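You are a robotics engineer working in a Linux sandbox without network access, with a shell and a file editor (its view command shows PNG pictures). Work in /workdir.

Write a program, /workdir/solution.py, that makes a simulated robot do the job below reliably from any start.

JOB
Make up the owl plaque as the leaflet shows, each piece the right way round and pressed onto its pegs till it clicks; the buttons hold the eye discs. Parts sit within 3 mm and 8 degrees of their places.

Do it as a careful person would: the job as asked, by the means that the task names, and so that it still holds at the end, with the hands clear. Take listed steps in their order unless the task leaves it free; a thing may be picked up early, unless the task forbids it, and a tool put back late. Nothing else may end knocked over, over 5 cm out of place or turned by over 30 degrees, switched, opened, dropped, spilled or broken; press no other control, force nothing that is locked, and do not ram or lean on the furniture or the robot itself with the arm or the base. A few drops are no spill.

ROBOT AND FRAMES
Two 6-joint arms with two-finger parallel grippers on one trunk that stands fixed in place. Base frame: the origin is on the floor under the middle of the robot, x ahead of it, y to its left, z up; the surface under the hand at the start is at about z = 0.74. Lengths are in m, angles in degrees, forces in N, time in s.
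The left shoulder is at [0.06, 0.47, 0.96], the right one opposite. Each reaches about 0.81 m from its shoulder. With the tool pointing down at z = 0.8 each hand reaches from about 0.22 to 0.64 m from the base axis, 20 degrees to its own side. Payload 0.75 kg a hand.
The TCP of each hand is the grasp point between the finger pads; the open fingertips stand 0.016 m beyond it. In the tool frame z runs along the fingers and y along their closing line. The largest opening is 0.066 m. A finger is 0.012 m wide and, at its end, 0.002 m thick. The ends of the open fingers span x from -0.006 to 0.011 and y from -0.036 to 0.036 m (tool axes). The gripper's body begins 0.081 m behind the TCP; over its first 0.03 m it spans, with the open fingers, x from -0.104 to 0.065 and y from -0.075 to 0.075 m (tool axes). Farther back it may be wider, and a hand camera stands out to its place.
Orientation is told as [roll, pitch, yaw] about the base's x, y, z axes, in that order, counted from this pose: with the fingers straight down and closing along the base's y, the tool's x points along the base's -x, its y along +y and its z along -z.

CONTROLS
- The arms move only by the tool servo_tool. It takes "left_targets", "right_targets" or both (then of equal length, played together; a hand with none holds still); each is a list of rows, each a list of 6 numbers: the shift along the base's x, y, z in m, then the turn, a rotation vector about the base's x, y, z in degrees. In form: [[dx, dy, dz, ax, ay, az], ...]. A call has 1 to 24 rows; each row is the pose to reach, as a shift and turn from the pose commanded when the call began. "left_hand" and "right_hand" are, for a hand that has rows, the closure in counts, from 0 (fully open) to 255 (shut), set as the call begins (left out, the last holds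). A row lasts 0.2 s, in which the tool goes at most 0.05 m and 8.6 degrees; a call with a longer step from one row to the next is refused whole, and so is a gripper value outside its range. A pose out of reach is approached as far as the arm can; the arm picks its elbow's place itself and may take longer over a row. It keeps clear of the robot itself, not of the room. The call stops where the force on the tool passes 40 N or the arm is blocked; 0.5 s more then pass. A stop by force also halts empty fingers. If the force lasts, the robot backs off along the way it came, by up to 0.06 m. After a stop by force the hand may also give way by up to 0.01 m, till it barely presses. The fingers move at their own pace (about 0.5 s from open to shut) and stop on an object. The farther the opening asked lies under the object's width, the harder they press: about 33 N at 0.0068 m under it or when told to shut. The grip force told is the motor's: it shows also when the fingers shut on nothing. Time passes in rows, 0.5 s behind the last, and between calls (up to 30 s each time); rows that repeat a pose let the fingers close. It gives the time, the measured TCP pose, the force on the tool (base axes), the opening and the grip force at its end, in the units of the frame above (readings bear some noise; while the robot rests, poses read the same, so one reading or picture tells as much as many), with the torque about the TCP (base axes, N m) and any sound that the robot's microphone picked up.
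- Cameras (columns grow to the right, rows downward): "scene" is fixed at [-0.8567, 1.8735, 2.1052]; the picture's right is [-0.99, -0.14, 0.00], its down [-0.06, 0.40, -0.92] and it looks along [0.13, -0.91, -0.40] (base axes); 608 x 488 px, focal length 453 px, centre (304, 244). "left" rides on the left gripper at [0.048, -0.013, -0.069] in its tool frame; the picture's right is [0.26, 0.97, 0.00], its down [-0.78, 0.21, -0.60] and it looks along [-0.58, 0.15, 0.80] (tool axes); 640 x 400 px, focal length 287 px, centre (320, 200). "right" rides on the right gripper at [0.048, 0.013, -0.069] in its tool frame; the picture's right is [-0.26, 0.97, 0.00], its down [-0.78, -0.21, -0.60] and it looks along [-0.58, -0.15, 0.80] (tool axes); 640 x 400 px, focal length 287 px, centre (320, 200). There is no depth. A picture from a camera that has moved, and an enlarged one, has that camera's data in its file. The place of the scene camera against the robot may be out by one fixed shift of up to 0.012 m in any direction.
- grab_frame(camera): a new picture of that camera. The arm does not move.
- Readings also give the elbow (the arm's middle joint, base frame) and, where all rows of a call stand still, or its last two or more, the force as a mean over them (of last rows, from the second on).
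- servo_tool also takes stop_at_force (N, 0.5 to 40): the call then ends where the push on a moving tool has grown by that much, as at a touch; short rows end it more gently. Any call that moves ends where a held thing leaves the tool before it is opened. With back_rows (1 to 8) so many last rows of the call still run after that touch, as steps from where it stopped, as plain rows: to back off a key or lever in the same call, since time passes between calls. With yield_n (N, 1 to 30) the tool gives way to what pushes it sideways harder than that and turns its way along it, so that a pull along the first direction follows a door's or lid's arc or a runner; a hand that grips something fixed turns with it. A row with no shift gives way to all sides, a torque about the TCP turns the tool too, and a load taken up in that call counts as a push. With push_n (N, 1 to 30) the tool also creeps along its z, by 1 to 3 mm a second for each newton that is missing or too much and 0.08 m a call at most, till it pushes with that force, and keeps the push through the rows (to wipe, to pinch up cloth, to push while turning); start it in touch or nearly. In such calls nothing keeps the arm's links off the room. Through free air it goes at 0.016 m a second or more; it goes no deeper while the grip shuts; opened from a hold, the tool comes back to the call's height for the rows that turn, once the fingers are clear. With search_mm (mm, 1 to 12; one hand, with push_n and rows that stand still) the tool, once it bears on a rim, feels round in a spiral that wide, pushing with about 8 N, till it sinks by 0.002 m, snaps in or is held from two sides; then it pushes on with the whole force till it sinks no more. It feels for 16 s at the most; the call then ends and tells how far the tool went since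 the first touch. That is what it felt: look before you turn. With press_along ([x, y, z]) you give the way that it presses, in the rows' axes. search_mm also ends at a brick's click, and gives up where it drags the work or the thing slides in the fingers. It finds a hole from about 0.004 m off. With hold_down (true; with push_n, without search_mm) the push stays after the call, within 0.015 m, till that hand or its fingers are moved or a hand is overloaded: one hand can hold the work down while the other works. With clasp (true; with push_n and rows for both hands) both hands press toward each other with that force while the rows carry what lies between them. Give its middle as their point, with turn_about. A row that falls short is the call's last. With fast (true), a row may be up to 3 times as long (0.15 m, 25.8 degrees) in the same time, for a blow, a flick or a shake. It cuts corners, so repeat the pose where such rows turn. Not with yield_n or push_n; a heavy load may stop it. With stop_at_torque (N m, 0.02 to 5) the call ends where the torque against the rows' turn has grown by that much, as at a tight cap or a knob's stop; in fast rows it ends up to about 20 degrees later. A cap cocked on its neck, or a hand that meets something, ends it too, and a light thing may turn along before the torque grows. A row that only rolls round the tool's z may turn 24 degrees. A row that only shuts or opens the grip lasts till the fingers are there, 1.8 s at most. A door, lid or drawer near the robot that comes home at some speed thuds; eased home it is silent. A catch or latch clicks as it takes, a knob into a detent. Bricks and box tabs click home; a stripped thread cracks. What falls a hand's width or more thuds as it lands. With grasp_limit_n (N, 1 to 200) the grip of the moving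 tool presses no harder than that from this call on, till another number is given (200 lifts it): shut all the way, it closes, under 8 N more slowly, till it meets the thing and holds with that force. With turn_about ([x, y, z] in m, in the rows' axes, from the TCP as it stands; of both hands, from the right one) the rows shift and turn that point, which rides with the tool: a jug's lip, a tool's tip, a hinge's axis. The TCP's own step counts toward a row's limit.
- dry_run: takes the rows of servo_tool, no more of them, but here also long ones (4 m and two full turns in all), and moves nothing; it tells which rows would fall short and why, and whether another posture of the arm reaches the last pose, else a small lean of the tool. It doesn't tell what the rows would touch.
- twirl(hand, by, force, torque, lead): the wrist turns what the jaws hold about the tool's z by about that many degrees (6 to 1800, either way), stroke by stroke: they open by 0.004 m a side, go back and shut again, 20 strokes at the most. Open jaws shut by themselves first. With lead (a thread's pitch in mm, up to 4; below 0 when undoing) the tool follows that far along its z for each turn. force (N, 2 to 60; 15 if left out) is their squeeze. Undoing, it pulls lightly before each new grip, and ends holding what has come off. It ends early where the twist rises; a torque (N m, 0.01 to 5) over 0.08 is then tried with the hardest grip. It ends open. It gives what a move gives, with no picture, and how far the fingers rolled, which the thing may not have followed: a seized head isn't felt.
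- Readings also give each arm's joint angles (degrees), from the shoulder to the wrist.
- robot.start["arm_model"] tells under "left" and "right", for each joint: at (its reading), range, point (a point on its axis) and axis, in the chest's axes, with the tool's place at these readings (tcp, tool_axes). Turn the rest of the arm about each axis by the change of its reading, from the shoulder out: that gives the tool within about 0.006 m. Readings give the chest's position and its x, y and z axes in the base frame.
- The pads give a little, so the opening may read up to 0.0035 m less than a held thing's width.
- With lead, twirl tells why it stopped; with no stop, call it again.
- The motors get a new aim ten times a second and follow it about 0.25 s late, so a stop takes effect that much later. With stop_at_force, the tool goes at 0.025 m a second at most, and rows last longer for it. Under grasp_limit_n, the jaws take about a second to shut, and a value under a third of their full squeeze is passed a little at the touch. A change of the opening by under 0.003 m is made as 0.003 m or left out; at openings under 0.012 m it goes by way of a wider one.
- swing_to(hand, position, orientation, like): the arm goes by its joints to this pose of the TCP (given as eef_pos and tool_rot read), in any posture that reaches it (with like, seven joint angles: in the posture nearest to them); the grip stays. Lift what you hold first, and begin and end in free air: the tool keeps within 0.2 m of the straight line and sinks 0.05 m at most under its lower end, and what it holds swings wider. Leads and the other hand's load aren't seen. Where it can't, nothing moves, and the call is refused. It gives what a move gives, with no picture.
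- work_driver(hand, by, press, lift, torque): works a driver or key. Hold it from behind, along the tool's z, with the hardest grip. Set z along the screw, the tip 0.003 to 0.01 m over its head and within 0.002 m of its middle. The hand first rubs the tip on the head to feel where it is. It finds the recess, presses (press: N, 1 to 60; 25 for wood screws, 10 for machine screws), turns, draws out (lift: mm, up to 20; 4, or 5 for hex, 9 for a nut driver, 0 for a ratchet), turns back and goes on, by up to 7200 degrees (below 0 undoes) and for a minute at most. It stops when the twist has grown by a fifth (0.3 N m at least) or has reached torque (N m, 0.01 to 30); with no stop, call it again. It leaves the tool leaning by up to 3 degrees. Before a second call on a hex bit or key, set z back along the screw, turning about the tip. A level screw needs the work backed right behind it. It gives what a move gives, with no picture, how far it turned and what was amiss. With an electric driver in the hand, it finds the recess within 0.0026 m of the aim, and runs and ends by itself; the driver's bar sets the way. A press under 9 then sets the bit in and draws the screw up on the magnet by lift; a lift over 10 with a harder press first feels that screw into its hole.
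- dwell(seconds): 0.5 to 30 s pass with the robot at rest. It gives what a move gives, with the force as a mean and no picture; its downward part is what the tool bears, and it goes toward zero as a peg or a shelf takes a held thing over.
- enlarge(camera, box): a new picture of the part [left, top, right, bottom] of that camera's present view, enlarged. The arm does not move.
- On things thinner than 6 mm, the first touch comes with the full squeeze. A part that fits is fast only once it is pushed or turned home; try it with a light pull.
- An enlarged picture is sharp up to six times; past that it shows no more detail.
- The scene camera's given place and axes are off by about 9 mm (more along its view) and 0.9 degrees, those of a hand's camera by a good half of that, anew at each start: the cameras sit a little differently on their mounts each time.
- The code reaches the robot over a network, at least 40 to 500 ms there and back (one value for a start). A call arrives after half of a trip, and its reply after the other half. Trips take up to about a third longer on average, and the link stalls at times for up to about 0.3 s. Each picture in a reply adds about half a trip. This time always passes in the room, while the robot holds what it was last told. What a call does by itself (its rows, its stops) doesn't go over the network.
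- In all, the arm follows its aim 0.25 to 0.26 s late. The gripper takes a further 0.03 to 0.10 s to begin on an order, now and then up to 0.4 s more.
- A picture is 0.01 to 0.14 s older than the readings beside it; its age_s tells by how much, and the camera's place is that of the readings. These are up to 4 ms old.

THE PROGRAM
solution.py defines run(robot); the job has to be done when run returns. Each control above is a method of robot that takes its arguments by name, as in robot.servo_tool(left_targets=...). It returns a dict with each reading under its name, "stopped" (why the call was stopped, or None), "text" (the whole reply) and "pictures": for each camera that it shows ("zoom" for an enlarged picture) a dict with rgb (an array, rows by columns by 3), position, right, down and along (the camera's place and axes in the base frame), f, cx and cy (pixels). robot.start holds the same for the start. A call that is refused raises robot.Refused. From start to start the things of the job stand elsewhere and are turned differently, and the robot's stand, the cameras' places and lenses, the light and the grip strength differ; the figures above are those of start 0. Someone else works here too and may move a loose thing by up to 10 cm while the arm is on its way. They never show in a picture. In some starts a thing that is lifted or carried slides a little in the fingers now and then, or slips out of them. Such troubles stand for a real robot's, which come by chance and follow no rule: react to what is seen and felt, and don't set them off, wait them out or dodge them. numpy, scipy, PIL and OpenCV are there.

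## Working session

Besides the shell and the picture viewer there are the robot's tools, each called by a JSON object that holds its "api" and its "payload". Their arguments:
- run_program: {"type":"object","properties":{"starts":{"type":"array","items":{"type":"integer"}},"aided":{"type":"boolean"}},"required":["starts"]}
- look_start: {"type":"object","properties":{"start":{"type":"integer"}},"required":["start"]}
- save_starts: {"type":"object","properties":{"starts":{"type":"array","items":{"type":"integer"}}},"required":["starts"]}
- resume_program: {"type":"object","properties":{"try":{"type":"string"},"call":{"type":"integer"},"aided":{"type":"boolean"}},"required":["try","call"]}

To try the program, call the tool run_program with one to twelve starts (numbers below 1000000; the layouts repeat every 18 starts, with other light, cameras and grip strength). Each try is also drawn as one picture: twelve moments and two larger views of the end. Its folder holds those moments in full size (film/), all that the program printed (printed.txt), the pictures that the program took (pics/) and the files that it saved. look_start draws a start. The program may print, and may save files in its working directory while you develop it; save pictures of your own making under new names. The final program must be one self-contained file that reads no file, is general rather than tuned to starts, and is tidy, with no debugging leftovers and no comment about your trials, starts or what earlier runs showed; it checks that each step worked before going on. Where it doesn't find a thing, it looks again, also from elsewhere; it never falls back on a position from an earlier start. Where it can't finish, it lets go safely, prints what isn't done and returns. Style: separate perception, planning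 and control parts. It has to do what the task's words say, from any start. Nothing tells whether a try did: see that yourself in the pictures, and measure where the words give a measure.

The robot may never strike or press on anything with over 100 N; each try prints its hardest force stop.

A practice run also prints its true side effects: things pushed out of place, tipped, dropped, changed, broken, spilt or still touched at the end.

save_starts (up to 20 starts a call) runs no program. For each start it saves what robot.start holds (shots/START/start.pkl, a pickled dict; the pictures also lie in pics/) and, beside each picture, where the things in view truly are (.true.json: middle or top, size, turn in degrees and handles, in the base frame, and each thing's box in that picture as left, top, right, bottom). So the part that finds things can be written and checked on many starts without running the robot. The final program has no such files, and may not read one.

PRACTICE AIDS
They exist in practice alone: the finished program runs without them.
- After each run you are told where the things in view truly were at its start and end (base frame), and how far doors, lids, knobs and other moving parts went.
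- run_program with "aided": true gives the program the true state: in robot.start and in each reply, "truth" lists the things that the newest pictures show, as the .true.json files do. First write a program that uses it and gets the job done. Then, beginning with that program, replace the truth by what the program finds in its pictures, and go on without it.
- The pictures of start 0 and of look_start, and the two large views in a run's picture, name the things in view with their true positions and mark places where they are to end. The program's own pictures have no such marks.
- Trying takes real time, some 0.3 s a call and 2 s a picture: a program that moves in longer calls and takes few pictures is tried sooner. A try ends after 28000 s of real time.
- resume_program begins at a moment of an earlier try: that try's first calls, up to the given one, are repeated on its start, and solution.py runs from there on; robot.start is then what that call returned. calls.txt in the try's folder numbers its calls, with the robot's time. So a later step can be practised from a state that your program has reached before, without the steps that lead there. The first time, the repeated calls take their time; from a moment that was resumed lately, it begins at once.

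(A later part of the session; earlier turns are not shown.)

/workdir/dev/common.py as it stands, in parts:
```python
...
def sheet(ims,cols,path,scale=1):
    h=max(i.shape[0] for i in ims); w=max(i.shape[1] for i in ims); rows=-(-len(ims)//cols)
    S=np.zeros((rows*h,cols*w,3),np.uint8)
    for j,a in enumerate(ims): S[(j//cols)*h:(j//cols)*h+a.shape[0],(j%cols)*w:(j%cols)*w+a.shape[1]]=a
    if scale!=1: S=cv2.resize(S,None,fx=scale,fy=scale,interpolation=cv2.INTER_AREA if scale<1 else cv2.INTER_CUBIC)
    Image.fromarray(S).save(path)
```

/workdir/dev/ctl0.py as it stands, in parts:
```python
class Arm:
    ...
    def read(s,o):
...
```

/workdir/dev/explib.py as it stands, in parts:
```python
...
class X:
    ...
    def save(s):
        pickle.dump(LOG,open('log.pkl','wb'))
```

View /tmp/v/a.png

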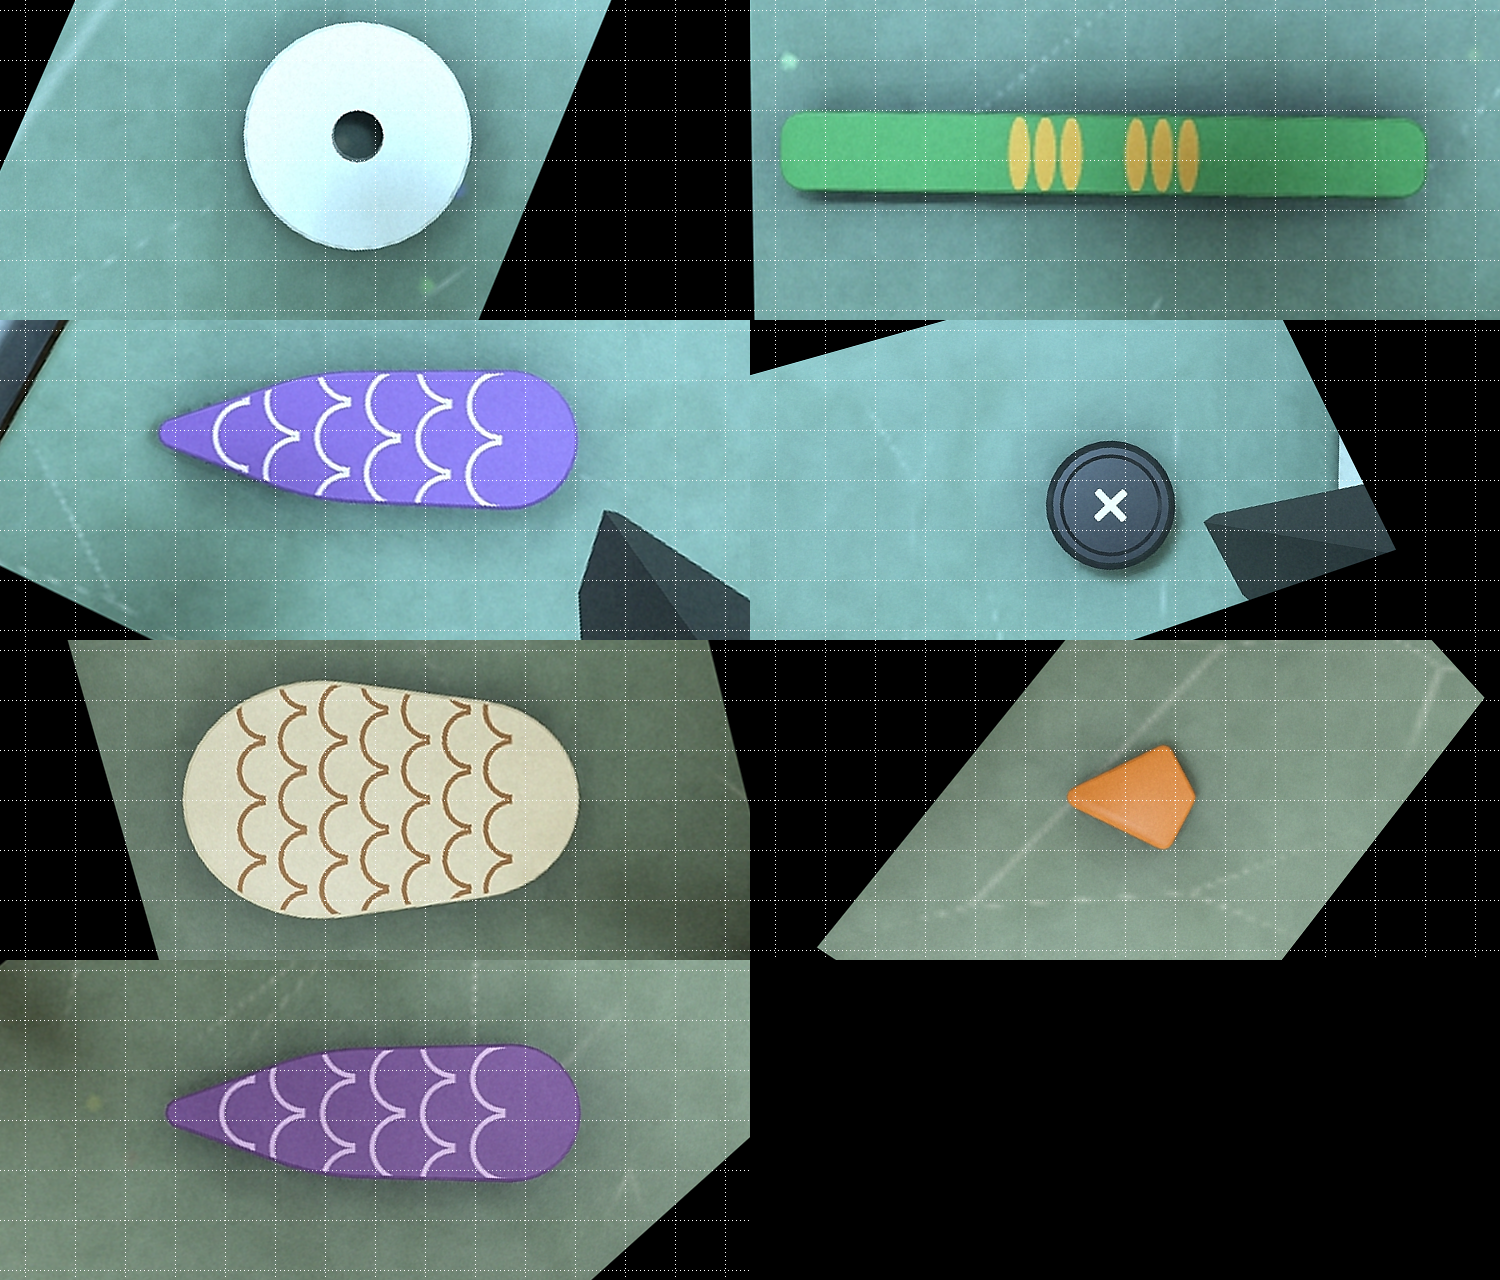

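```bash
cd /workdir; ls; ls dev runs /tmp/*.pkl /tmp/v; wc -l dev/*.py; cat dev/explib.py dev/kin.py dev/ctl0.py dev/common.py
```

```text
dev
pics
runs
shots
solution.py
start0
/tmp/ba1.pkl
/tmp/boardC.pkl
/tmp/cal6.pkl
/tmp/rect.pkl

/tmp/v:
a.png
b.png
sheet0.png
sheet1.png
sheet2.png

dev:
ba1.py
cal1.py
common.py
ctl0.py
e1.py
e2.py
e3.py
e4.py
e5.py
explib.py
kin.py
outl.py
outl2.py

runs:
002_start1
003_start0
004_start0
005_start3
006_start3
007_start3
   67 dev/ba1.py
   34 dev/cal1.py
   19 dev/common.py
   54 dev/ctl0.py
   20 dev/e1.py
   26 dev/e2.py
   47 dev/e3.py
   39 dev/e4.py
   18 dev/e5.py
   31 dev/explib.py
   32 dev/kin.py
   43 dev/outl.py
   62 dev/outl2.py
  492 total
import numpy as np, pickle, time
from scipy.spatial.transform import Rotation as Rot
R0=np.diag([-1.,1,-1])
def rpy2R(r): return Rot.from_euler('xyz',r,degrees=True).as_matrix()@R0
def R2rpy(R): return Rot.from_matrix(R@R0.T).as_euler('xyz',degrees=True)
LOG=[]
class X:
    def __init__(s,robot):
        s.r=robot; s.last=robot.start
        s.cmd={h:(np.array(robot.start[h+'_eef_pos']),rpy2R(robot.start[h+'_tool_rot'])) for h in('left','right')}
    def call(s,name,tag='',**k):
        t=time.time()
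        o=getattr(s.r,name)(**k)
        LOG.append((name,tag,k,o,{h:(p.copy(),R.copy()) for h,(p,R) in s.cmd.items()}))
        if 'left_eef_pos' in o or 'right_eef_pos' in o: s.last=o
        return o
    def move(s,h,p,rpy=None,grip=None,step=0.04,hold=0,tag='',**k):
        p0,Ra=s.cmd[h]; p=np.array(p,float)
        Rb=Ra if rpy is None else rpy2R(rpy)
        rv=Rot.from_matrix(Rb@Ra.T).as_rotvec(degrees=True)
        n=max(1,int(np.ceil(max(np.linalg.norm(p-p0)/step,np.linalg.norm(rv)/8))))
        rows=[list(map(float,np.r_[(p-p0)*i/n,rv*i/n])) for i in range(1,n+1)]
        rows+=[rows[-1]]*hold
        a={h+'_targets':rows}
        if grip is not None: a[h+'_hand']=grip
        s.cmd[h]=(p,Rb)
        o=s.call('servo_tool',tag,**a,**k)
        print(tag,'cmd',np.round(p,4),np.round(R2rpy(Rb),1),'->',o[h+'_eef_pos'],o[h+'_tool_rot'],'F',o[h+'_contact_force'],'w',o[h+'_gripper_width'],o['stopped'],list(o['pictures']))
        return o
    def save(s):
        pickle.dump(LOG,open('log.pkl','wb'))
class Kin:
    """Six turning joints with a spherical wrist, from the robot's own arm model."""
    USED=[0,1,3,4,5,6]
    def __init__(s,start,side):
        m=start['arm_model'][side]
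        C=np.array(start['chest axes'],float).T; c=np.array(start['chest position'],float)
        s.q0=np.radians(np.array(m['at'])[s.USED]); s.lim=np.radians(np.array(m['range'])[s.USED])
        s.pt=np.array(m['point'])[s.USED]@C.T+c
        a=np.array(m['axis'])[s.USED]@C.T; s.ax=a/np.linalg.norm(a,axis=1)[:,None]
        s.p0=C@np.array(m['tcp'])+c
        s.R0=Rot.from_matrix(C@np.array(m['tool_axes']).T).as_matrix()
    def chain(s,q):
        R=np.eye(3); t=np.zeros(3); ax=[];pt=[]
        for i in range(6):
            ax.append(R@s.ax[i]); pt.append(R@s.pt[i]+t)
            Ri=Rot.from_rotvec(s.ax[i]*(q[i]-s.q0[i])).as_matrix()
            t=t+R@(s.pt[i]-Ri@s.pt[i]); R=R@Ri
        return R@s.p0+t,R@s.R0,np.array(ax),np.array(pt)
    def fk(s,q): return s.chain(q)[:2]
    def jac(s,q):
        p,R,ax,pt=s.chain(q)
        return np.vstack([np.cross(ax,p-pt).T,ax.T])
    def ik(s,p,R,q):
        q=np.array(q,float)
        for _ in range(60):
            pc,Rc,ax,pt=s.chain(q)
            e=np.r_[p-pc,0.2*Rot.from_matrix(R@Rc.T).as_rotvec()]
            if np.linalg.norm(e)<1e-6: break
            J=np.vstack([np.cross(ax,pc-pt).T,0.2*ax.T])
            d=np.linalg.solve(J.T@J+1e-6*np.eye(6),J.T@e)
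            q+=d*min(1,0.3/np.abs(d).max())
        return q,np.linalg.norm(e)
class Arm:
    BAND=np.radians([0.2,1.3,0.9,0.28,0.5,0.15])
    def __init__(s,x,h):
        s.x=x; s.h=h; s.K=Kin(x.r.start,h); s.read(x.r.start); s.qc=s.q.copy()
        s.cp,s.cR=s.p.copy(),s.R.copy(); s.hi=s.BAND.copy(); s.lo=-s.BAND.copy()
    def read(s,o):
        s.o=o; h=s.h
        s.p=np.array(o[h+'_eef_pos']); s.R=rpy2R(o[h+'_tool_rot'])
        qr=np.radians(np.array(o[h+'_joint angles'])[Kin.USED]); q=qr.copy()
        for _ in range(2):
            p,R=s.K.fk(q); J=s.K.jac(q)
            A=np.vstack([J[:3]/5e-5,J[3:]/7e-4,np.eye(6)/7e-4])
            b=np.r_[(s.p-p)/5e-5,Rot.from_matrix(s.R@R.T).as_rotvec()/7e-4,(qr-q)/7e-4]
            q=q+np.linalg.lstsq(A,b,rcond=None)[0]
        s.q=q
    def send(s,qs,tag='',grip=None,**k):
        rows=[]
        for q in qs:
            p,R=s.K.fk(q); rows.append([float(v) for v in np.r_[p-s.cp,Rot.from_matrix(R@s.cR.T).as_rotvec(degrees=True)]])
        a={s.h+'_targets':rows}
        if grip is not None: a[s.h+'_hand']=grip
        q0=s.q.copy(); s.cp,s.cR=p,R; s.qc=np.array(q); s.x.cmd[s.h]=(p,R)
        o=s.x.call('servo_tool',tag,**a,**k); s.read(o)
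        LOG[-1][4]['q']=s.q.copy(); LOG[-1][4]['qc']=s.qc.copy()
        if 'reach' in o['text'] or o['stopped']: print('!!',tag,o['stopped'],[l for l in o['text'].split('\n') if 'reach' in l])
        mv=s.q-q0; e=s.qc-s.q
        s.hi=np.where(mv>np.radians(.12),e,np.maximum(s.hi,e)); s.lo=np.where(mv<-np.radians(.12),e,np.minimum(s.lo,e))
        return o
    def ikdown(s,p,R):
        sh=s.K.pt[1]; az=np.arctan2(p[1]-sh[1],p[0]-sh[0]); sg=s.K.ax[0][2]
        yaw=np.arctan2(-R[1,0],-R[0,0])
        q,e=s.K.ik(np.array(p),R,[az*sg,.4,1.3,0,1.4,((az-yaw)*sg+np.pi)%(2*np.pi)-np.pi])
        q[5]=(q[5]+np.pi)%(2*np.pi)-np.pi
        ok=e<1e-4 and (q>s.K.lim[:,0]+.07).all() and (q<s.K.lim[:,1]-.07).all() and q[2]>.4
        return q,ok
    def go(s,p,R,tag='go',grip=None):
        q,ok=s.ikdown(p,R); assert ok,(p,np.degrees(q))
        p1,_=s.K.fk(s.qc); n=int(max(np.linalg.norm(p-p1)/.035,np.abs(q-s.qc).sum()/np.radians(7.5)))+1
        qs=[]
        for i in range(1,n+1):
            qi=s.qc+(q-s.qc)*i/n; pi,Ri=s.K.fk(qi); pi[2]=p1[2]+(p[2]-p1[2])*i/n
            qs.append(s.K.ik(pi,Ri,qi)[0])
        for i in range(0,n,18): o=s.send(qs[i:i+18],tag,grip)
        return o
    def settle(s,p,R,tol=3e-4,n=8,tag='settle',vb=False):
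        qd,_=s.K.ik(np.array(p),R,s.q)
        for i in range(n):
            pc,Rc=s.K.fk(s.q); er=np.degrees(Rot.from_matrix(R@Rc.T).as_rotvec())
            if vb: print('   ',i,'err',((p-pc)*1000).round(1),er.round(2),'dq',np.degrees(qd-s.q).round(2),'e',np.degrees(s.qc-s.q).round(2))
            if np.linalg.norm(p-pc)<tol and np.linalg.norm(er)<.25: break
            d=qd-s.q; e=s.qc-s.q; th=np.radians(.02)
            e=np.where(d>th,np.maximum(e,s.hi-.1*s.BAND),np.where(d<-th,np.minimum(e,s.lo+.1*s.BAND),e))
            s.send([qd+e],tag)
        return i
exec(open('/workdir/dev/explib.py').read()); exec(open('/workdir/dev/kin.py').read())
import cv2, json, glob
from PIL import Image
from scipy import ndimage as ndi
from scipy.optimize import least_squares
np.set_printoptions(precision=3,suppress=True,linewidth=170)
def camR(p): return Rot.from_matrix(np.array([p['right'],p['down'],p['along']]).T).as_matrix()
def proj(pic,P):
    d=(np.array(P)-pic['position'])@camR(pic)
    return np.stack([pic['cx']+pic['f']*d[...,0]/d[...,2],pic['cy']+pic['f']*d[...,1]/d[...,2]],-1)
def backp(pic,uv,z):
    uv=np.array(uv,float); d=np.stack([(uv[...,0]-pic['cx'])/pic['f'],(uv[...,1]-pic['cy'])/pic['f'],np.ones(uv.shape[:-1])],-1)@camR(pic).T
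    return pic['position']+d*((z-pic['position'][2])/d[...,2])[...,None]
def sheet(ims,cols,path,scale=1):
    h=max(i.shape[0] for i in ims); w=max(i.shape[1] for i in ims); rows=-(-len(ims)//cols)
    S=np.zeros((rows*h,cols*w,3),np.uint8)
    for j,a in enumerate(ims): S[(j//cols)*h:(j//cols)*h+a.shape[0],(j%cols)*w:(j%cols)*w+a.shape[1]]=a
    if scale!=1: S=cv2.resize(S,None,fx=scale,fy=scale,interpolation=cv2.INTER_AREA if scale<1 else cv2.INTER_CUBIC)
    Image.fromarray(S).save(path)
```

View /workdir/start0/pics/000_scene.png

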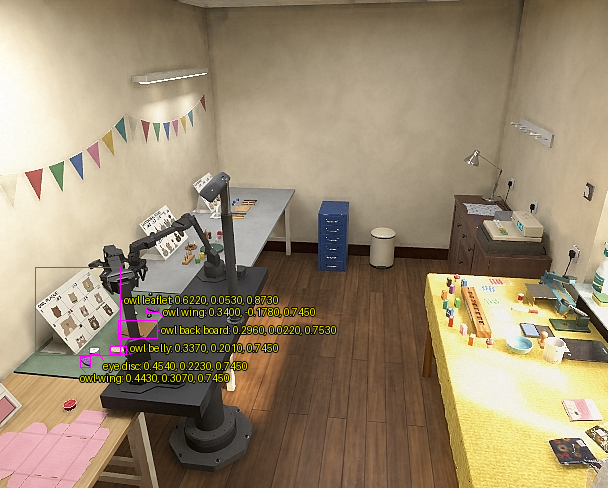

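View /workdir/start0/pics/000_right.png

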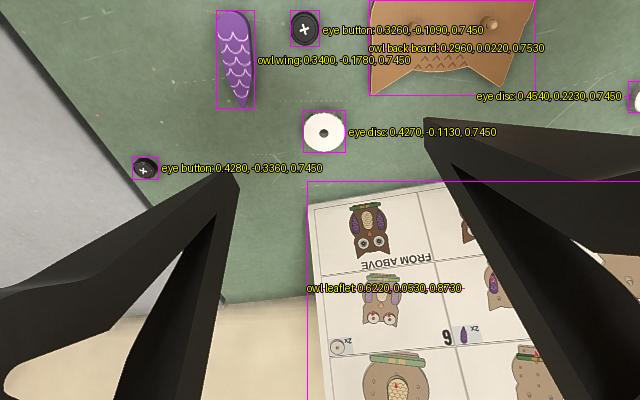

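View /workdir/start0/pics/000_left.png

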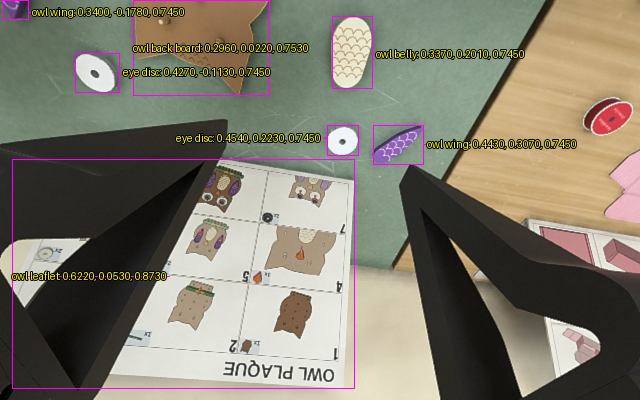

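```bash
cd /workdir; cat dev/ba1.py dev/cal1.py dev/outl2.py dev/e4.py dev/e5.py
```

```text
exec(open('dev/common.py').read())
L=pickle.load(open('runs/005_start3/log.pkl','rb'))
def pegs(p):
    py,px,b1,b2,w1,w2,wy,k,ex,ey,he=p
    return np.array([[px,py,0],[px,-py,0],[b1,0,0],[b2,0,0],[w1,wy,0],[w2,wy,0],[w1,-wy,0],[w2,-wy,0],[k,0,0],[ex,ey,he],[ex,-ey,he]])/1000
p0=np.array([36,-92,-51,-8,-27,3,52,32,64,33,12.])
def project(P,R,t,f,cx,cy,k1=0):
    d=(P-t)@R; x=d[...,:2]/d[...,2:]
    x=x*(1+k1*(x**2).sum(-1,keepdims=True))
    return x*f+[cx,cy]
views=[]; last=None
for i,(n,tag,k,o,c) in enumerate(L):
    if n=='servo_tool': last=o; continue
    if not o['pictures']: continue
    pic=list(o['pictures'].values())[0]; h=k['camera']
    a=pic['rgb'].astype(np.float32)
    m=ndi.binary_erosion(ndi.binary_fill_holes((a[...,0]-a[...,2])>15),iterations=7)
    g=a.sum(2); s=0.002*pic['f']/(pic['position'][2]-.754)/1.2
    d=cv2.GaussianBlur(g,(0,0),s*.6)-cv2.GaussianBlur(g,(0,0),s*2)
    pk=(d==ndi.maximum_filter(d,int(s*4)|1))&(d>25)&m
    uv=np.argwhere(pk)[:,::-1]+.5
    if len(uv)<5: continue
    W=backp(pic,uv,0.754)[:,:2]-[.38,.012]
    M=pegs(p0)[:9,:2]; best=(0,)
    for yaw in np.radians(np.arange(-10,10.1,1)):
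        Mr=M@np.array([[np.cos(yaw),np.sin(yaw)],[-np.sin(yaw),np.cos(yaw)]])
        for sc in (.94,1,1.06):
          for t in (W[:,None]-sc*Mr[None]).reshape(-1,2):
            if np.linalg.norm(t)>.03: continue
            D=np.linalg.norm(W[:,None]-(sc*Mr+t)[None],axis=2); v=np.exp(-(D.min(0)/.004)**2).sum()
            if v>best[0]: best=(v,D)
    D=best[1]; idx=[(j,D[:,j].argmin()) for j in range(9) if D[:,j].min()<.006]
    if len(idx)<4: continue
    R=camR(pic); t=pic['position']-[.38,.012,.754]
    def solve(idx,uvs):
        f=lambda x:np.r_[(project(pegs(p0)[idx],Rot.from_rotvec(x[:3]).as_matrix()@R,t+x[3:],pic['f'],pic['cx'],pic['cy'])-uvs).ravel(),x[:3]*10,x[3:]*50]
        return least_squares(f,np.zeros(6),loss='soft_l1').x
    x=solve([j for j,_ in idx],uv[[j for _,j in idx]])
    pr=project(pegs(p0),Rot.from_rotvec(x[:3]).as_matrix()@R,t+x[3:],pic['f'],pic['cx'],pic['cy'])
    ids=[];obs=[]
    for j in range(11):
        dd=np.linalg.norm(uv-pr[j],axis=1)
        if dd.min()>s*3.5: continue
        u,v=(uv[dd.argmin()]-.5).astype(int); r=int(s*2.2+2)
        if u<r or v<r or u+r>=640 or v+r>=400: continue
        w=g[v-r:v+r+1,u-r:u+r+1]; w=cv2.resize(w,None,fx=4,fy=4,interpolation=cv2.INTER_LINEAR)
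        top=w[4*r-2:4*r+6,4*r-2:4*r+6].mean(); lb,_=ndi.label(w>top-.35*(top-np.percentile(w,40))); 
        if lb[4*r+2,4*r+2]==0: continue
        cy,cx=ndi.center_of_mass(lb==lb[4*r+2,4*r+2])
        ids.append(j); obs.append([u-r+(cx+.5)/4,v-r+(cy+.5)/4])
    if len(ids)>=5: views.append(dict(i=i,h=h,pic=pic,ids=ids,obs=np.array(obs),x=x,R=R,t=t,rd=last,tag=tag))
print(len(views))
def res(z,verbose=False):
    p=z[:11].copy(); p[1]=-92; p[6]=z[6]; r=[]
    for k,v in enumerate(views):
        x=z[15+6*k:21+6*k]; c=0 if v['h']=='right' else 1; pic=v['pic']
        e=project(pegs(p)[v['ids']],Rot.from_rotvec(x[:3]).as_matrix()@v['R'],v['t']+x[3:],pic['f']*(1+z[11+c]),pic['cx'],pic['cy'],z[13+c])-v['obs']
        r.append(e.ravel())
        if verbose: print(v['i'],v['h'][0],v['tag'],len(v['ids']),'f',pic['f'],'rms %.2f'%np.sqrt((e**2).mean()),'drot',np.degrees(x[:3]).round(2),'dpos',(x[3:]*1000).round(1))
    return np.concatenate(r+[[(z[6]-52)*10,(z[1]+92)]])
z0=np.r_[p0,0,0,0,0,np.concatenate([v['x'] for v in views])]
from scipy.sparse import lil_matrix
n=len(res(z0)); S=lil_matrix((n,len(z0))); S[:,:15]=1; a=0
for k,v in enumerate(views): S[a:a+2*len(v['ids']),15+6*k:21+6*k]=1; a+=2*len(v['ids'])
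r=least_squares(res,z0,loss='soft_l1',f_scale=.3,x_scale='jac',jac_sparsity=S,tr_options=dict(regularize=False),max_nfev=200)
res(r.x,True); print(r.x[:15])
pickle.dump((views,r.x),open('/tmp/ba1.pkl','wb'))
exec(open('dev/common.py').read())
views,z=pickle.load(open('/tmp/ba1.pkl','rb'))
st=pickle.load(open('shots/3/start.pkl','rb'))
sc=51/52
for h in ('right','left'):
    K=Kin(st,h); D=[]
    for k,v in enumerate(views):
        if v['h']!=h or (v['tag']!='view' and k%6): continue
        x=z[15+6*k:21+6*k]; Rc=Rot.from_rotvec(x[:3]).as_matrix()@v['R']; tc=(v['t']+x[3:])*sc
        o=v['rd']; p=np.array(o[h+'_eef_pos']); R=rpy2R(o[h+'_tool_rot'])
        q,_=K.ik(p,R,np.radians(np.array(o[h+'_joint angles'])[K.USED]))
        Rm=R.T@camR(v['pic']); tm=R.T@(v['pic']['position']-p)
        D.append((q,Rm,tm,Rc,tc))
    print(h,'mount',np.mean([d[2] for d in D],0)*1000,np.std([d[2] for d in D],0)*1000, Rot.from_matrix([d[1] for d in D]).mean().as_matrix().round(5).tolist())
    def grav(q):
        p,R,ax,pt=K.chain(q)
        ms=[(1,0.8,pt[1]*.3+pt[2]*.7),(2,0.75,pt[2]*.45+pt[4]*.55),(4,.9,pt[4]*.55+p*.45)]
        return np.array([sum(ax[j]@np.cross(c-pt[j],[0,0,-9.81*m]) for l,m,c in ms if l>=j) for j in range(6)])
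    G=[grav(d[0]) for d in D]
    for usec in (0,1):
      def res(x,vb=False):
        r=[]
        for d,g in zip(D,G):
            q,Rm,tm,Rc,tc=d
            p,R=K.fk(q+x[:6]+usec*np.r_[0,x[12:16],0]*g)
            Rt=R@Rot.from_rotvec(x[6:9]).as_matrix()@Rm; t=p+R@(tm+x[9:12])
            Rb=Rot.from_rotvec([0,0,x[19]]).as_matrix()
            e=np.r_[(t-(Rb@tc+[.38,.012,.754]+x[16:19]))*1000,np.degrees(Rot.from_matrix(Rt@(Rb@Rc).T).as_rotvec())*4]
            r.append(e)
            if vb: print(e[:3].round(1),(e[3:]/4).round(2))
        return np.r_[np.concatenate(r),x[:6]/.05*.5,x[6:9]/.01*.5,x[9:12]/.005*.5,x[12:16]/.02*.5,x[16:19]/[.002,.002,.005],x[19]/.005]
      r=least_squares(res,np.zeros(20),x_scale=.01)
      x=r.x; print(h,usec,'cost',r.cost,'off',np.degrees(x[:6]),'mount',np.degrees(x[6:9]),x[9:12]*1000,'compl deg/Nm',np.degrees(x[12:16]),'board',x[16:19]*1000,np.degrees(x[19]))
    res(x,True); print(np.array(G).mean(0))
exec(open('dev/common.py').read())
from scipy.spatial import cKDTree
views,z=pickle.load(open('/tmp/ba1.pkl','rb')); sc=51/52
st=pickle.load(open('shots/3/start.pkl','rb'))
# board outline
C=pickle.load(open('/tmp/boardC.pkl','rb'))
P=np.vstack([backp(p,cs[vis<-.03],-7.3)[:,:2] for p,cs,vis in C]); P[:,1]=np.abs(P[:,1]); P[:,0]+=.2
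def refine(poly,P,step,it=3,win=1.2):
    poly=np.array(poly,float)
    for _ in range(it):
        s=np.r_[0,np.cumsum(np.linalg.norm(np.diff(poly,axis=0),axis=1))]; u=np.linspace(0,s[-1],int(s[-1]/step)+1)
        q=np.c_[np.interp(u,s,poly[:,0]),np.interp(u,s,poly[:,1])]
        t=np.gradient(ndi.gaussian_filter1d(q,1,axis=0,mode='nearest'),axis=0); t/=np.linalg.norm(t,axis=1)[:,None]; n=np.c_[-t[:,1],t[:,0]]
        for i in range(len(q)):
            d=P-q[i]; a=d@t[i]; b=d@n[i]; m=(np.abs(a)<step*.8)&(np.abs(b)<win)
            if m.sum()>=2: q[i]+=n[i]*np.median(b[m])
        q[0,1]=0; q[-1,1]=0; poly=q
    return poly
def simp(p,tol): return cv2.approxPolyDP((p*100).astype(np.float32),tol*100,False)[:,0]/100
b=refine([(-102.6,0),(-102.6,46),(-101,50),(-96,51.8),(-73,52),(-61,61.5),(-50,68),(-40,72),(-29,74.7),(-16,75.7),(-3,74.7),(9,72),(20,67.3),(33,60),(42,65),(55,68),(68,66),(117.5,64),(119.7,61.5),(98.8,25.5),(101.3,11),(101.9,0)],P,1.)
print('board',np.round(simp(ndi.gaussian_filter1d(b,.6,axis=0,mode='nearest'),.09).astype(float),1).tolist())
cal={}
for h in ('right','left'):
    K=Kin(st,h); sg=1 if h=='left' else -1
    p0,R0_=K.p0,K.R0; pic=st['pictures'][h]; Rm=R0_.T@camR(pic); tm=R0_.T@(pic['position']-p0); print(h,tm*1000)
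    def qof(pic,qg):
        R=camR(pic)@Rm.T; return K.ik(pic['position']-R@tm,R,qg)[0]
    def cam(x,q):
        p,R=K.fk(q+x[:6]); return R@Rot.from_rotvec(x[6:9]).as_matrix()@Rm,p+R@(tm+x[9:12])
    D=[]
    for k,v in enumerate(views):
        if v['h']!=h or (v['tag']!='view' and k%6): continue
        x=z[15+6*k:21+6*k]; D.append((qof(v['pic'],np.radians(np.array(v['rd'][h+'_joint angles'])[K.USED])),Rot.from_rotvec(x[:3]).as_matrix()@v['R'],(v['t']+x[3:])*sc+[.0002,0,0]))
    def res(x):
        r=[]
        for q,Rc,tc in D:
            Rt,t=cam(x,q); Rb=Rot.from_rotvec([0,0,x[15]]).as_matrix()
            r.append(np.r_[(t-(Rb@tc+[.3716,.012,.7555]+x[12:15]))*1000,np.degrees(Rot.from_matrix(Rt@(Rb@Rc).T).as_rotvec())*4])
        return np.r_[np.concatenate(r),x[:6]/.05*.5,x[6:9]/.01*.5,x[9:12]/.005*.5,x[12:15]/[.001,.001,.0003],x[15]/.01]
    r=least_squares(res,np.zeros(16),x_scale=.01); x=r.x
    print(h,r.cost,np.degrees(x[:9]),x[9:15]*1000,np.degrees(x[15]))
    L=pickle.load(open('runs/006_start3/log.pkl','rb'))
    for i,(n,tag,k,o,c) in enumerate(L):
        if n=='servo_tool': last=o
        elif k['camera']==h:
            pic=dict(list(o['pictures'].values())[0]); q=qof(pic,np.radians(np.array(last[h+'_joint angles'])[K.USED])); R,t=cam(x,q)
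            p,Rt=K.fk(q+x[:6])
            pic.update(position=t,right=R[:,0],down=R[:,1],along=R[:,2],tag=tag,h=h,n=n,tool=(p,Rt),w=last[h+'_gripper_width']); cal[i]=pic
pickle.dump(cal,open('/tmp/cal6.pkl','wb'))
ims=[]
for i,c in {140:(.292,-.271),144:(.375,-.178),150:(.504,-.301),156:(.538,-.136),191:(.377,.163),197:(.505,.134),203:(.456,.287)}.items():
    pic=cal[i]; yaw=np.radians({140:53,144:29,150:28+90,156:0,191:-141+90,197:-177+90,203:118+90}[i]); Rz=np.array([[np.cos(yaw),-np.sin(yaw)],[np.sin(yaw),np.cos(yaw)]])
    X,Y=np.meshgrid(np.arange(-75,75,.2)+.1,np.arange(32,-32,-.2)-.1)
    W=np.dstack([X,Y])/1000@Rz.T+c; W=np.dstack([W,np.full(X.shape,.7505)])
    uv=proj(pic,W).astype(np.float32)-.5
    im=cv2.remap(pic['rgb'],uv[...,0],uv[...,1],cv2.INTER_CUBIC); print(i,pic['tag'],((pic['position']-[*c,.7505])*1000).round(1))
    ims.append(im.copy())
pickle.dump(ims,open('/tmp/rect.pkl','wb'))
for im in ims:
    for g in range(0,750,50): im[::4,g+25]=255
    for g in range(10,320,50): im[g,::4]=255
sheet(ims,2,'/tmp/v/a.png')
def proj(pic,P):
    d=np.array(P)-pic['position']; z=d@pic['along']
    return np.stack([pic['cx']+pic['f']*(d@pic['right'])/z,pic['cy']+pic['f']*(d@pic['down'])/z],-1)
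def run(robot):
    np.set_printoptions(precision=2,suppress=True,linewidth=170)
    x=X(robot); A={h:Arm(x,h) for h in('left','right')}
    rng=np.random.default_rng(0)
    A['left'].go(np.array([.3,.35,1.0]),rpy2R([0,0,0]))
    a=A['right']
    for P in ([.36,-.03,.83],[.38,-.25,.80]):
        P=np.array(P); a.go(P,rpy2R([0,0,20]))
        for k in range(9):
            T=P+rng.normal(size=3)*.002; print('target',k); a.settle(T,rpy2R([0,0,20+rng.normal()*.5]),vb=True)
    a.go(np.array([.35,-.2,.9]),rpy2R([0,0,0]))
    things={'right':[('disc',.292,-.271,.03),('perch',.375,-.178,.075),('wing',.504,-.301,.05),('button',.538,-.136,.02),('board',.33,.012,.08),('board',.38,0.012,.08),('board',.43,.012,.08)],
            'left':[('belly',.377,.163,.05),('beak',.505,.134,.02),('wing',.456,.287,.05),('board',.33,.012,.08),('board',.43,.012,.08)]}
    off={'right':np.array([.012,-.011,0]),'left':np.array([.002,.003,0])}
    for h in ('right','left'):
        a=A[h]; sg=1 if h=='left' else -1
        for name,px,py,r in things[h]:
            best=None
            for yaw in range(-180,180,15):
                R=rpy2R([0,18,yaw]); c=np.array([px,py,.93])-off[h]; p=c-R@[.048,-.013*sg,-.069]
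                q,ok=a.ikdown(p,R)
                if ok:
                    sc=abs(q[5])-q[2]+(3 if px>.5 and abs(yaw)<50 else 0)*0
                    if best is None or sc<best[0]: best=(sc,p,R,yaw)
            if best is None: print('none',name); continue
            print(name,best[3]); a.go(best[1],best[2]); a.settle(best[1],best[2],tol=.002,n=3)
            o=x.call('grab_frame',name,camera=h); pic=o['pictures'][h]
            uv=proj(pic,np.array([px,py,.75])-off[h]); hw=(r+.02)*287/.17
            b=[uv[0]-hw,max(0,uv[1]-hw),uv[0]+hw,uv[1]+hw]
            x.call('enlarge',name,camera=h,box=[int(v) for v in b])
        a.go(np.array([.33,sg*.30,.93]),rpy2R([0,0,0]))
        for g in (0,128,255):
            a.send([a.qc]*3,'grip',grip=g)
            x.call('grab_frame',f'grip{g}',camera=h); x.call('enlarge',f'grip{g}',camera=h,box=[190,80,450,230])
        a.send([a.qc]*3,'grip',grip=0)
    x.save()
def run(robot):
    np.set_printoptions(precision=2,suppress=True,linewidth=170)
    x=X(robot); A={h:Arm(x,h) for h in('left','right')}
    A['left'].go(np.array([.3,.35,1.0]),rpy2R([0,0,0]))
    a=A['right']; P=np.array([.36,-.15,.85]); R=rpy2R([0,0,20])
    a.go(P+[0,0,.02],R)
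    o=x.call('swing_to',hand='right',position=list(P),orientation=[0,0,20]); print(o['text']); a.read(o)
    a.cp,a.cR=P,R; a.qc,_=a.K.ik(P,R,a.q); q0=a.qc.copy()
    def show(t):
        print(t.ljust(8),'qc',np.degrees(a.qc-q0),'q',np.degrees(a.q-q0),'p',((a.p-P)*1000).round(1),'F',a.o['right_contact_force'],a.o['clock'])
    show('swing')
    for i in range(10): a.send([a.qc]); show('zero')
    for i in range(5): a.read(x.call('dwell',seconds=1)); show('dwell')
    for i in range(5): a.send([a.qc]*6); show('zero6')
    for j in (0,4,2,1):
        for d in [.15]*10+[-.15]*16+[.15]*6:
            q=a.qc.copy(); q[j]+=np.radians(d); a.send([q]); show(f'j{j+1}')
    x.save()
```

View /workdir/runs/004_start0/pics/005_zoom.png

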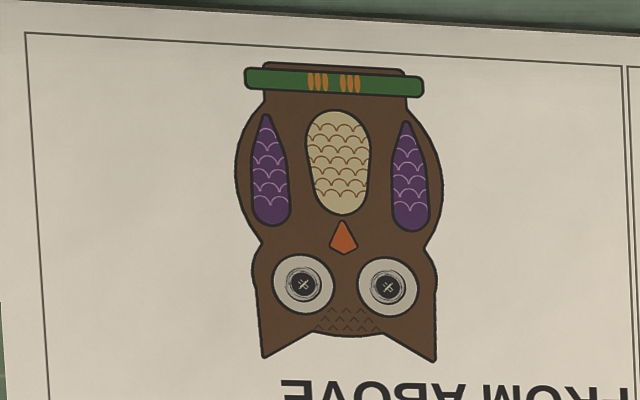

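```bash
cd /workdir; cat > dev/leaf.py <<'E'
exec(open('dev/common.py').read())
from scipy.spatial import cKDTree
H=np.array([[-102.6,0],[-102.5,45],[-102.2,46.9],[-101.4,48.8],[-99.2,50.7],[-96.3,51.5],[-93.3,51.7],[-75.3,51.8],[-73.4,52],[-70.8,53.5],[-64.7,58.7],[-61.5,61.1],[-52,66.7],[-47.5,68.7],[-40,71.7],[-33.3,73.5],[-27.4,74.7],[-16.4,75.5],[-12.4,75.4],[-3.5,74.6],[4.3,72.9],[8.2,71.9],[12,70.5],[20.3,67],[30.6,60.9],[33.4,60.2],[35.4,60.7],[41.4,64.2],[46,66.1],[49.9,67.1],[55.9,67.7],[60.8,67.3],[66.7,66.1],[69.7,65.8],[113.7,64],[116.7,63.8],[118.5,63],[119.2,61.3],[118.7,59.5],[100.7,29.4],[99.1,25.8],[99.3,21.8],[101.3,11],[101.9,0]])
O=np.vstack([H,H[::-1]*[1,-1]])
im=np.array(Image.open('runs/004_start0/pics/005_zoom.png').convert('RGB'))
src=np.float32([[264,62],[405,69],[436,362],[262,358]]); dst=np.float32([[-102,50],[-102,-50],[119,-62],[119,62]])
M=cv2.getPerspectiveTransform(src,dst)
g=im.astype(float).sum(2); m=g<330; lb,_=ndi.label(m); m=ndi.binary_fill_holes(lb==lb[250,300])
c=max(cv2.findContours(m.astype(np.uint8),0,1)[0],key=len)[:,0]+.5
s=np.r_[0,np.cumsum(np.linalg.norm(np.diff(O,axis=0),axis=1))]; u=np.arange(0,s[-1],.1); Od=np.c_[np.interp(u,s,O[:,0]),np.interp(u,s,O[:,1])]; T=cKDTree(Od)
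def ap(x,p):
    q=np.c_[p,np.ones(len(p))]@np.r_[x,1].reshape(3,3).T; return q[:,:2]/q[:,2:]
x0=(M/M[2,2]).ravel()[:8]; w=ap(x0,c); c=c[~((w[:,0]<-78)&(np.abs(w[:,1])>48))]
r=least_squares(lambda x:T.query(ap(x,c))[0],x0,x_scale='jac',loss='soft_l1'); print(np.sqrt((r.fun**2).mean()))
M=np.r_[r.x,1].reshape(3,3); S=np.array([[5,0,600],[0,-5,400],[0,0,1.]])
out=cv2.warpPerspective(im,S@M@np.array([[1,0,.5],[0,1,.5],[0,0,1]]),(1250,800),flags=cv2.INTER_CUBIC)
for p in [(-90,36),(-90,-36),(-51,0),(-9,0),(-28,51),(2,51),(-28,-51),(2,-51),(29,0),(63,31),(63,-31)]: cv2.circle(out,(600+5*p[0],400-5*p[1]),12,(255,0,0),1)
cv2.polylines(out,[(O*[5,-5]+[600,400]).astype(np.int32)],True,(0,255,255),1)
for gx in range(0,1250,50): out[::5,gx]=255
for gy in range(0,800,50): out[gy,::5]=255
Image.fromarray(out).save('/tmp/v/b.png')
ims=pickle.load(open('/tmp/rect.pkl','rb'))
for im in ims:
    for g in range(0,750,50): im[::4,g+25]=255
    for g in range(10,320,50): im[g,::4]=255
sheet(ims,2,'/tmp/v/a.png')
E
python3 dev/leaf.py
```

```text
0.29333605396991336
```

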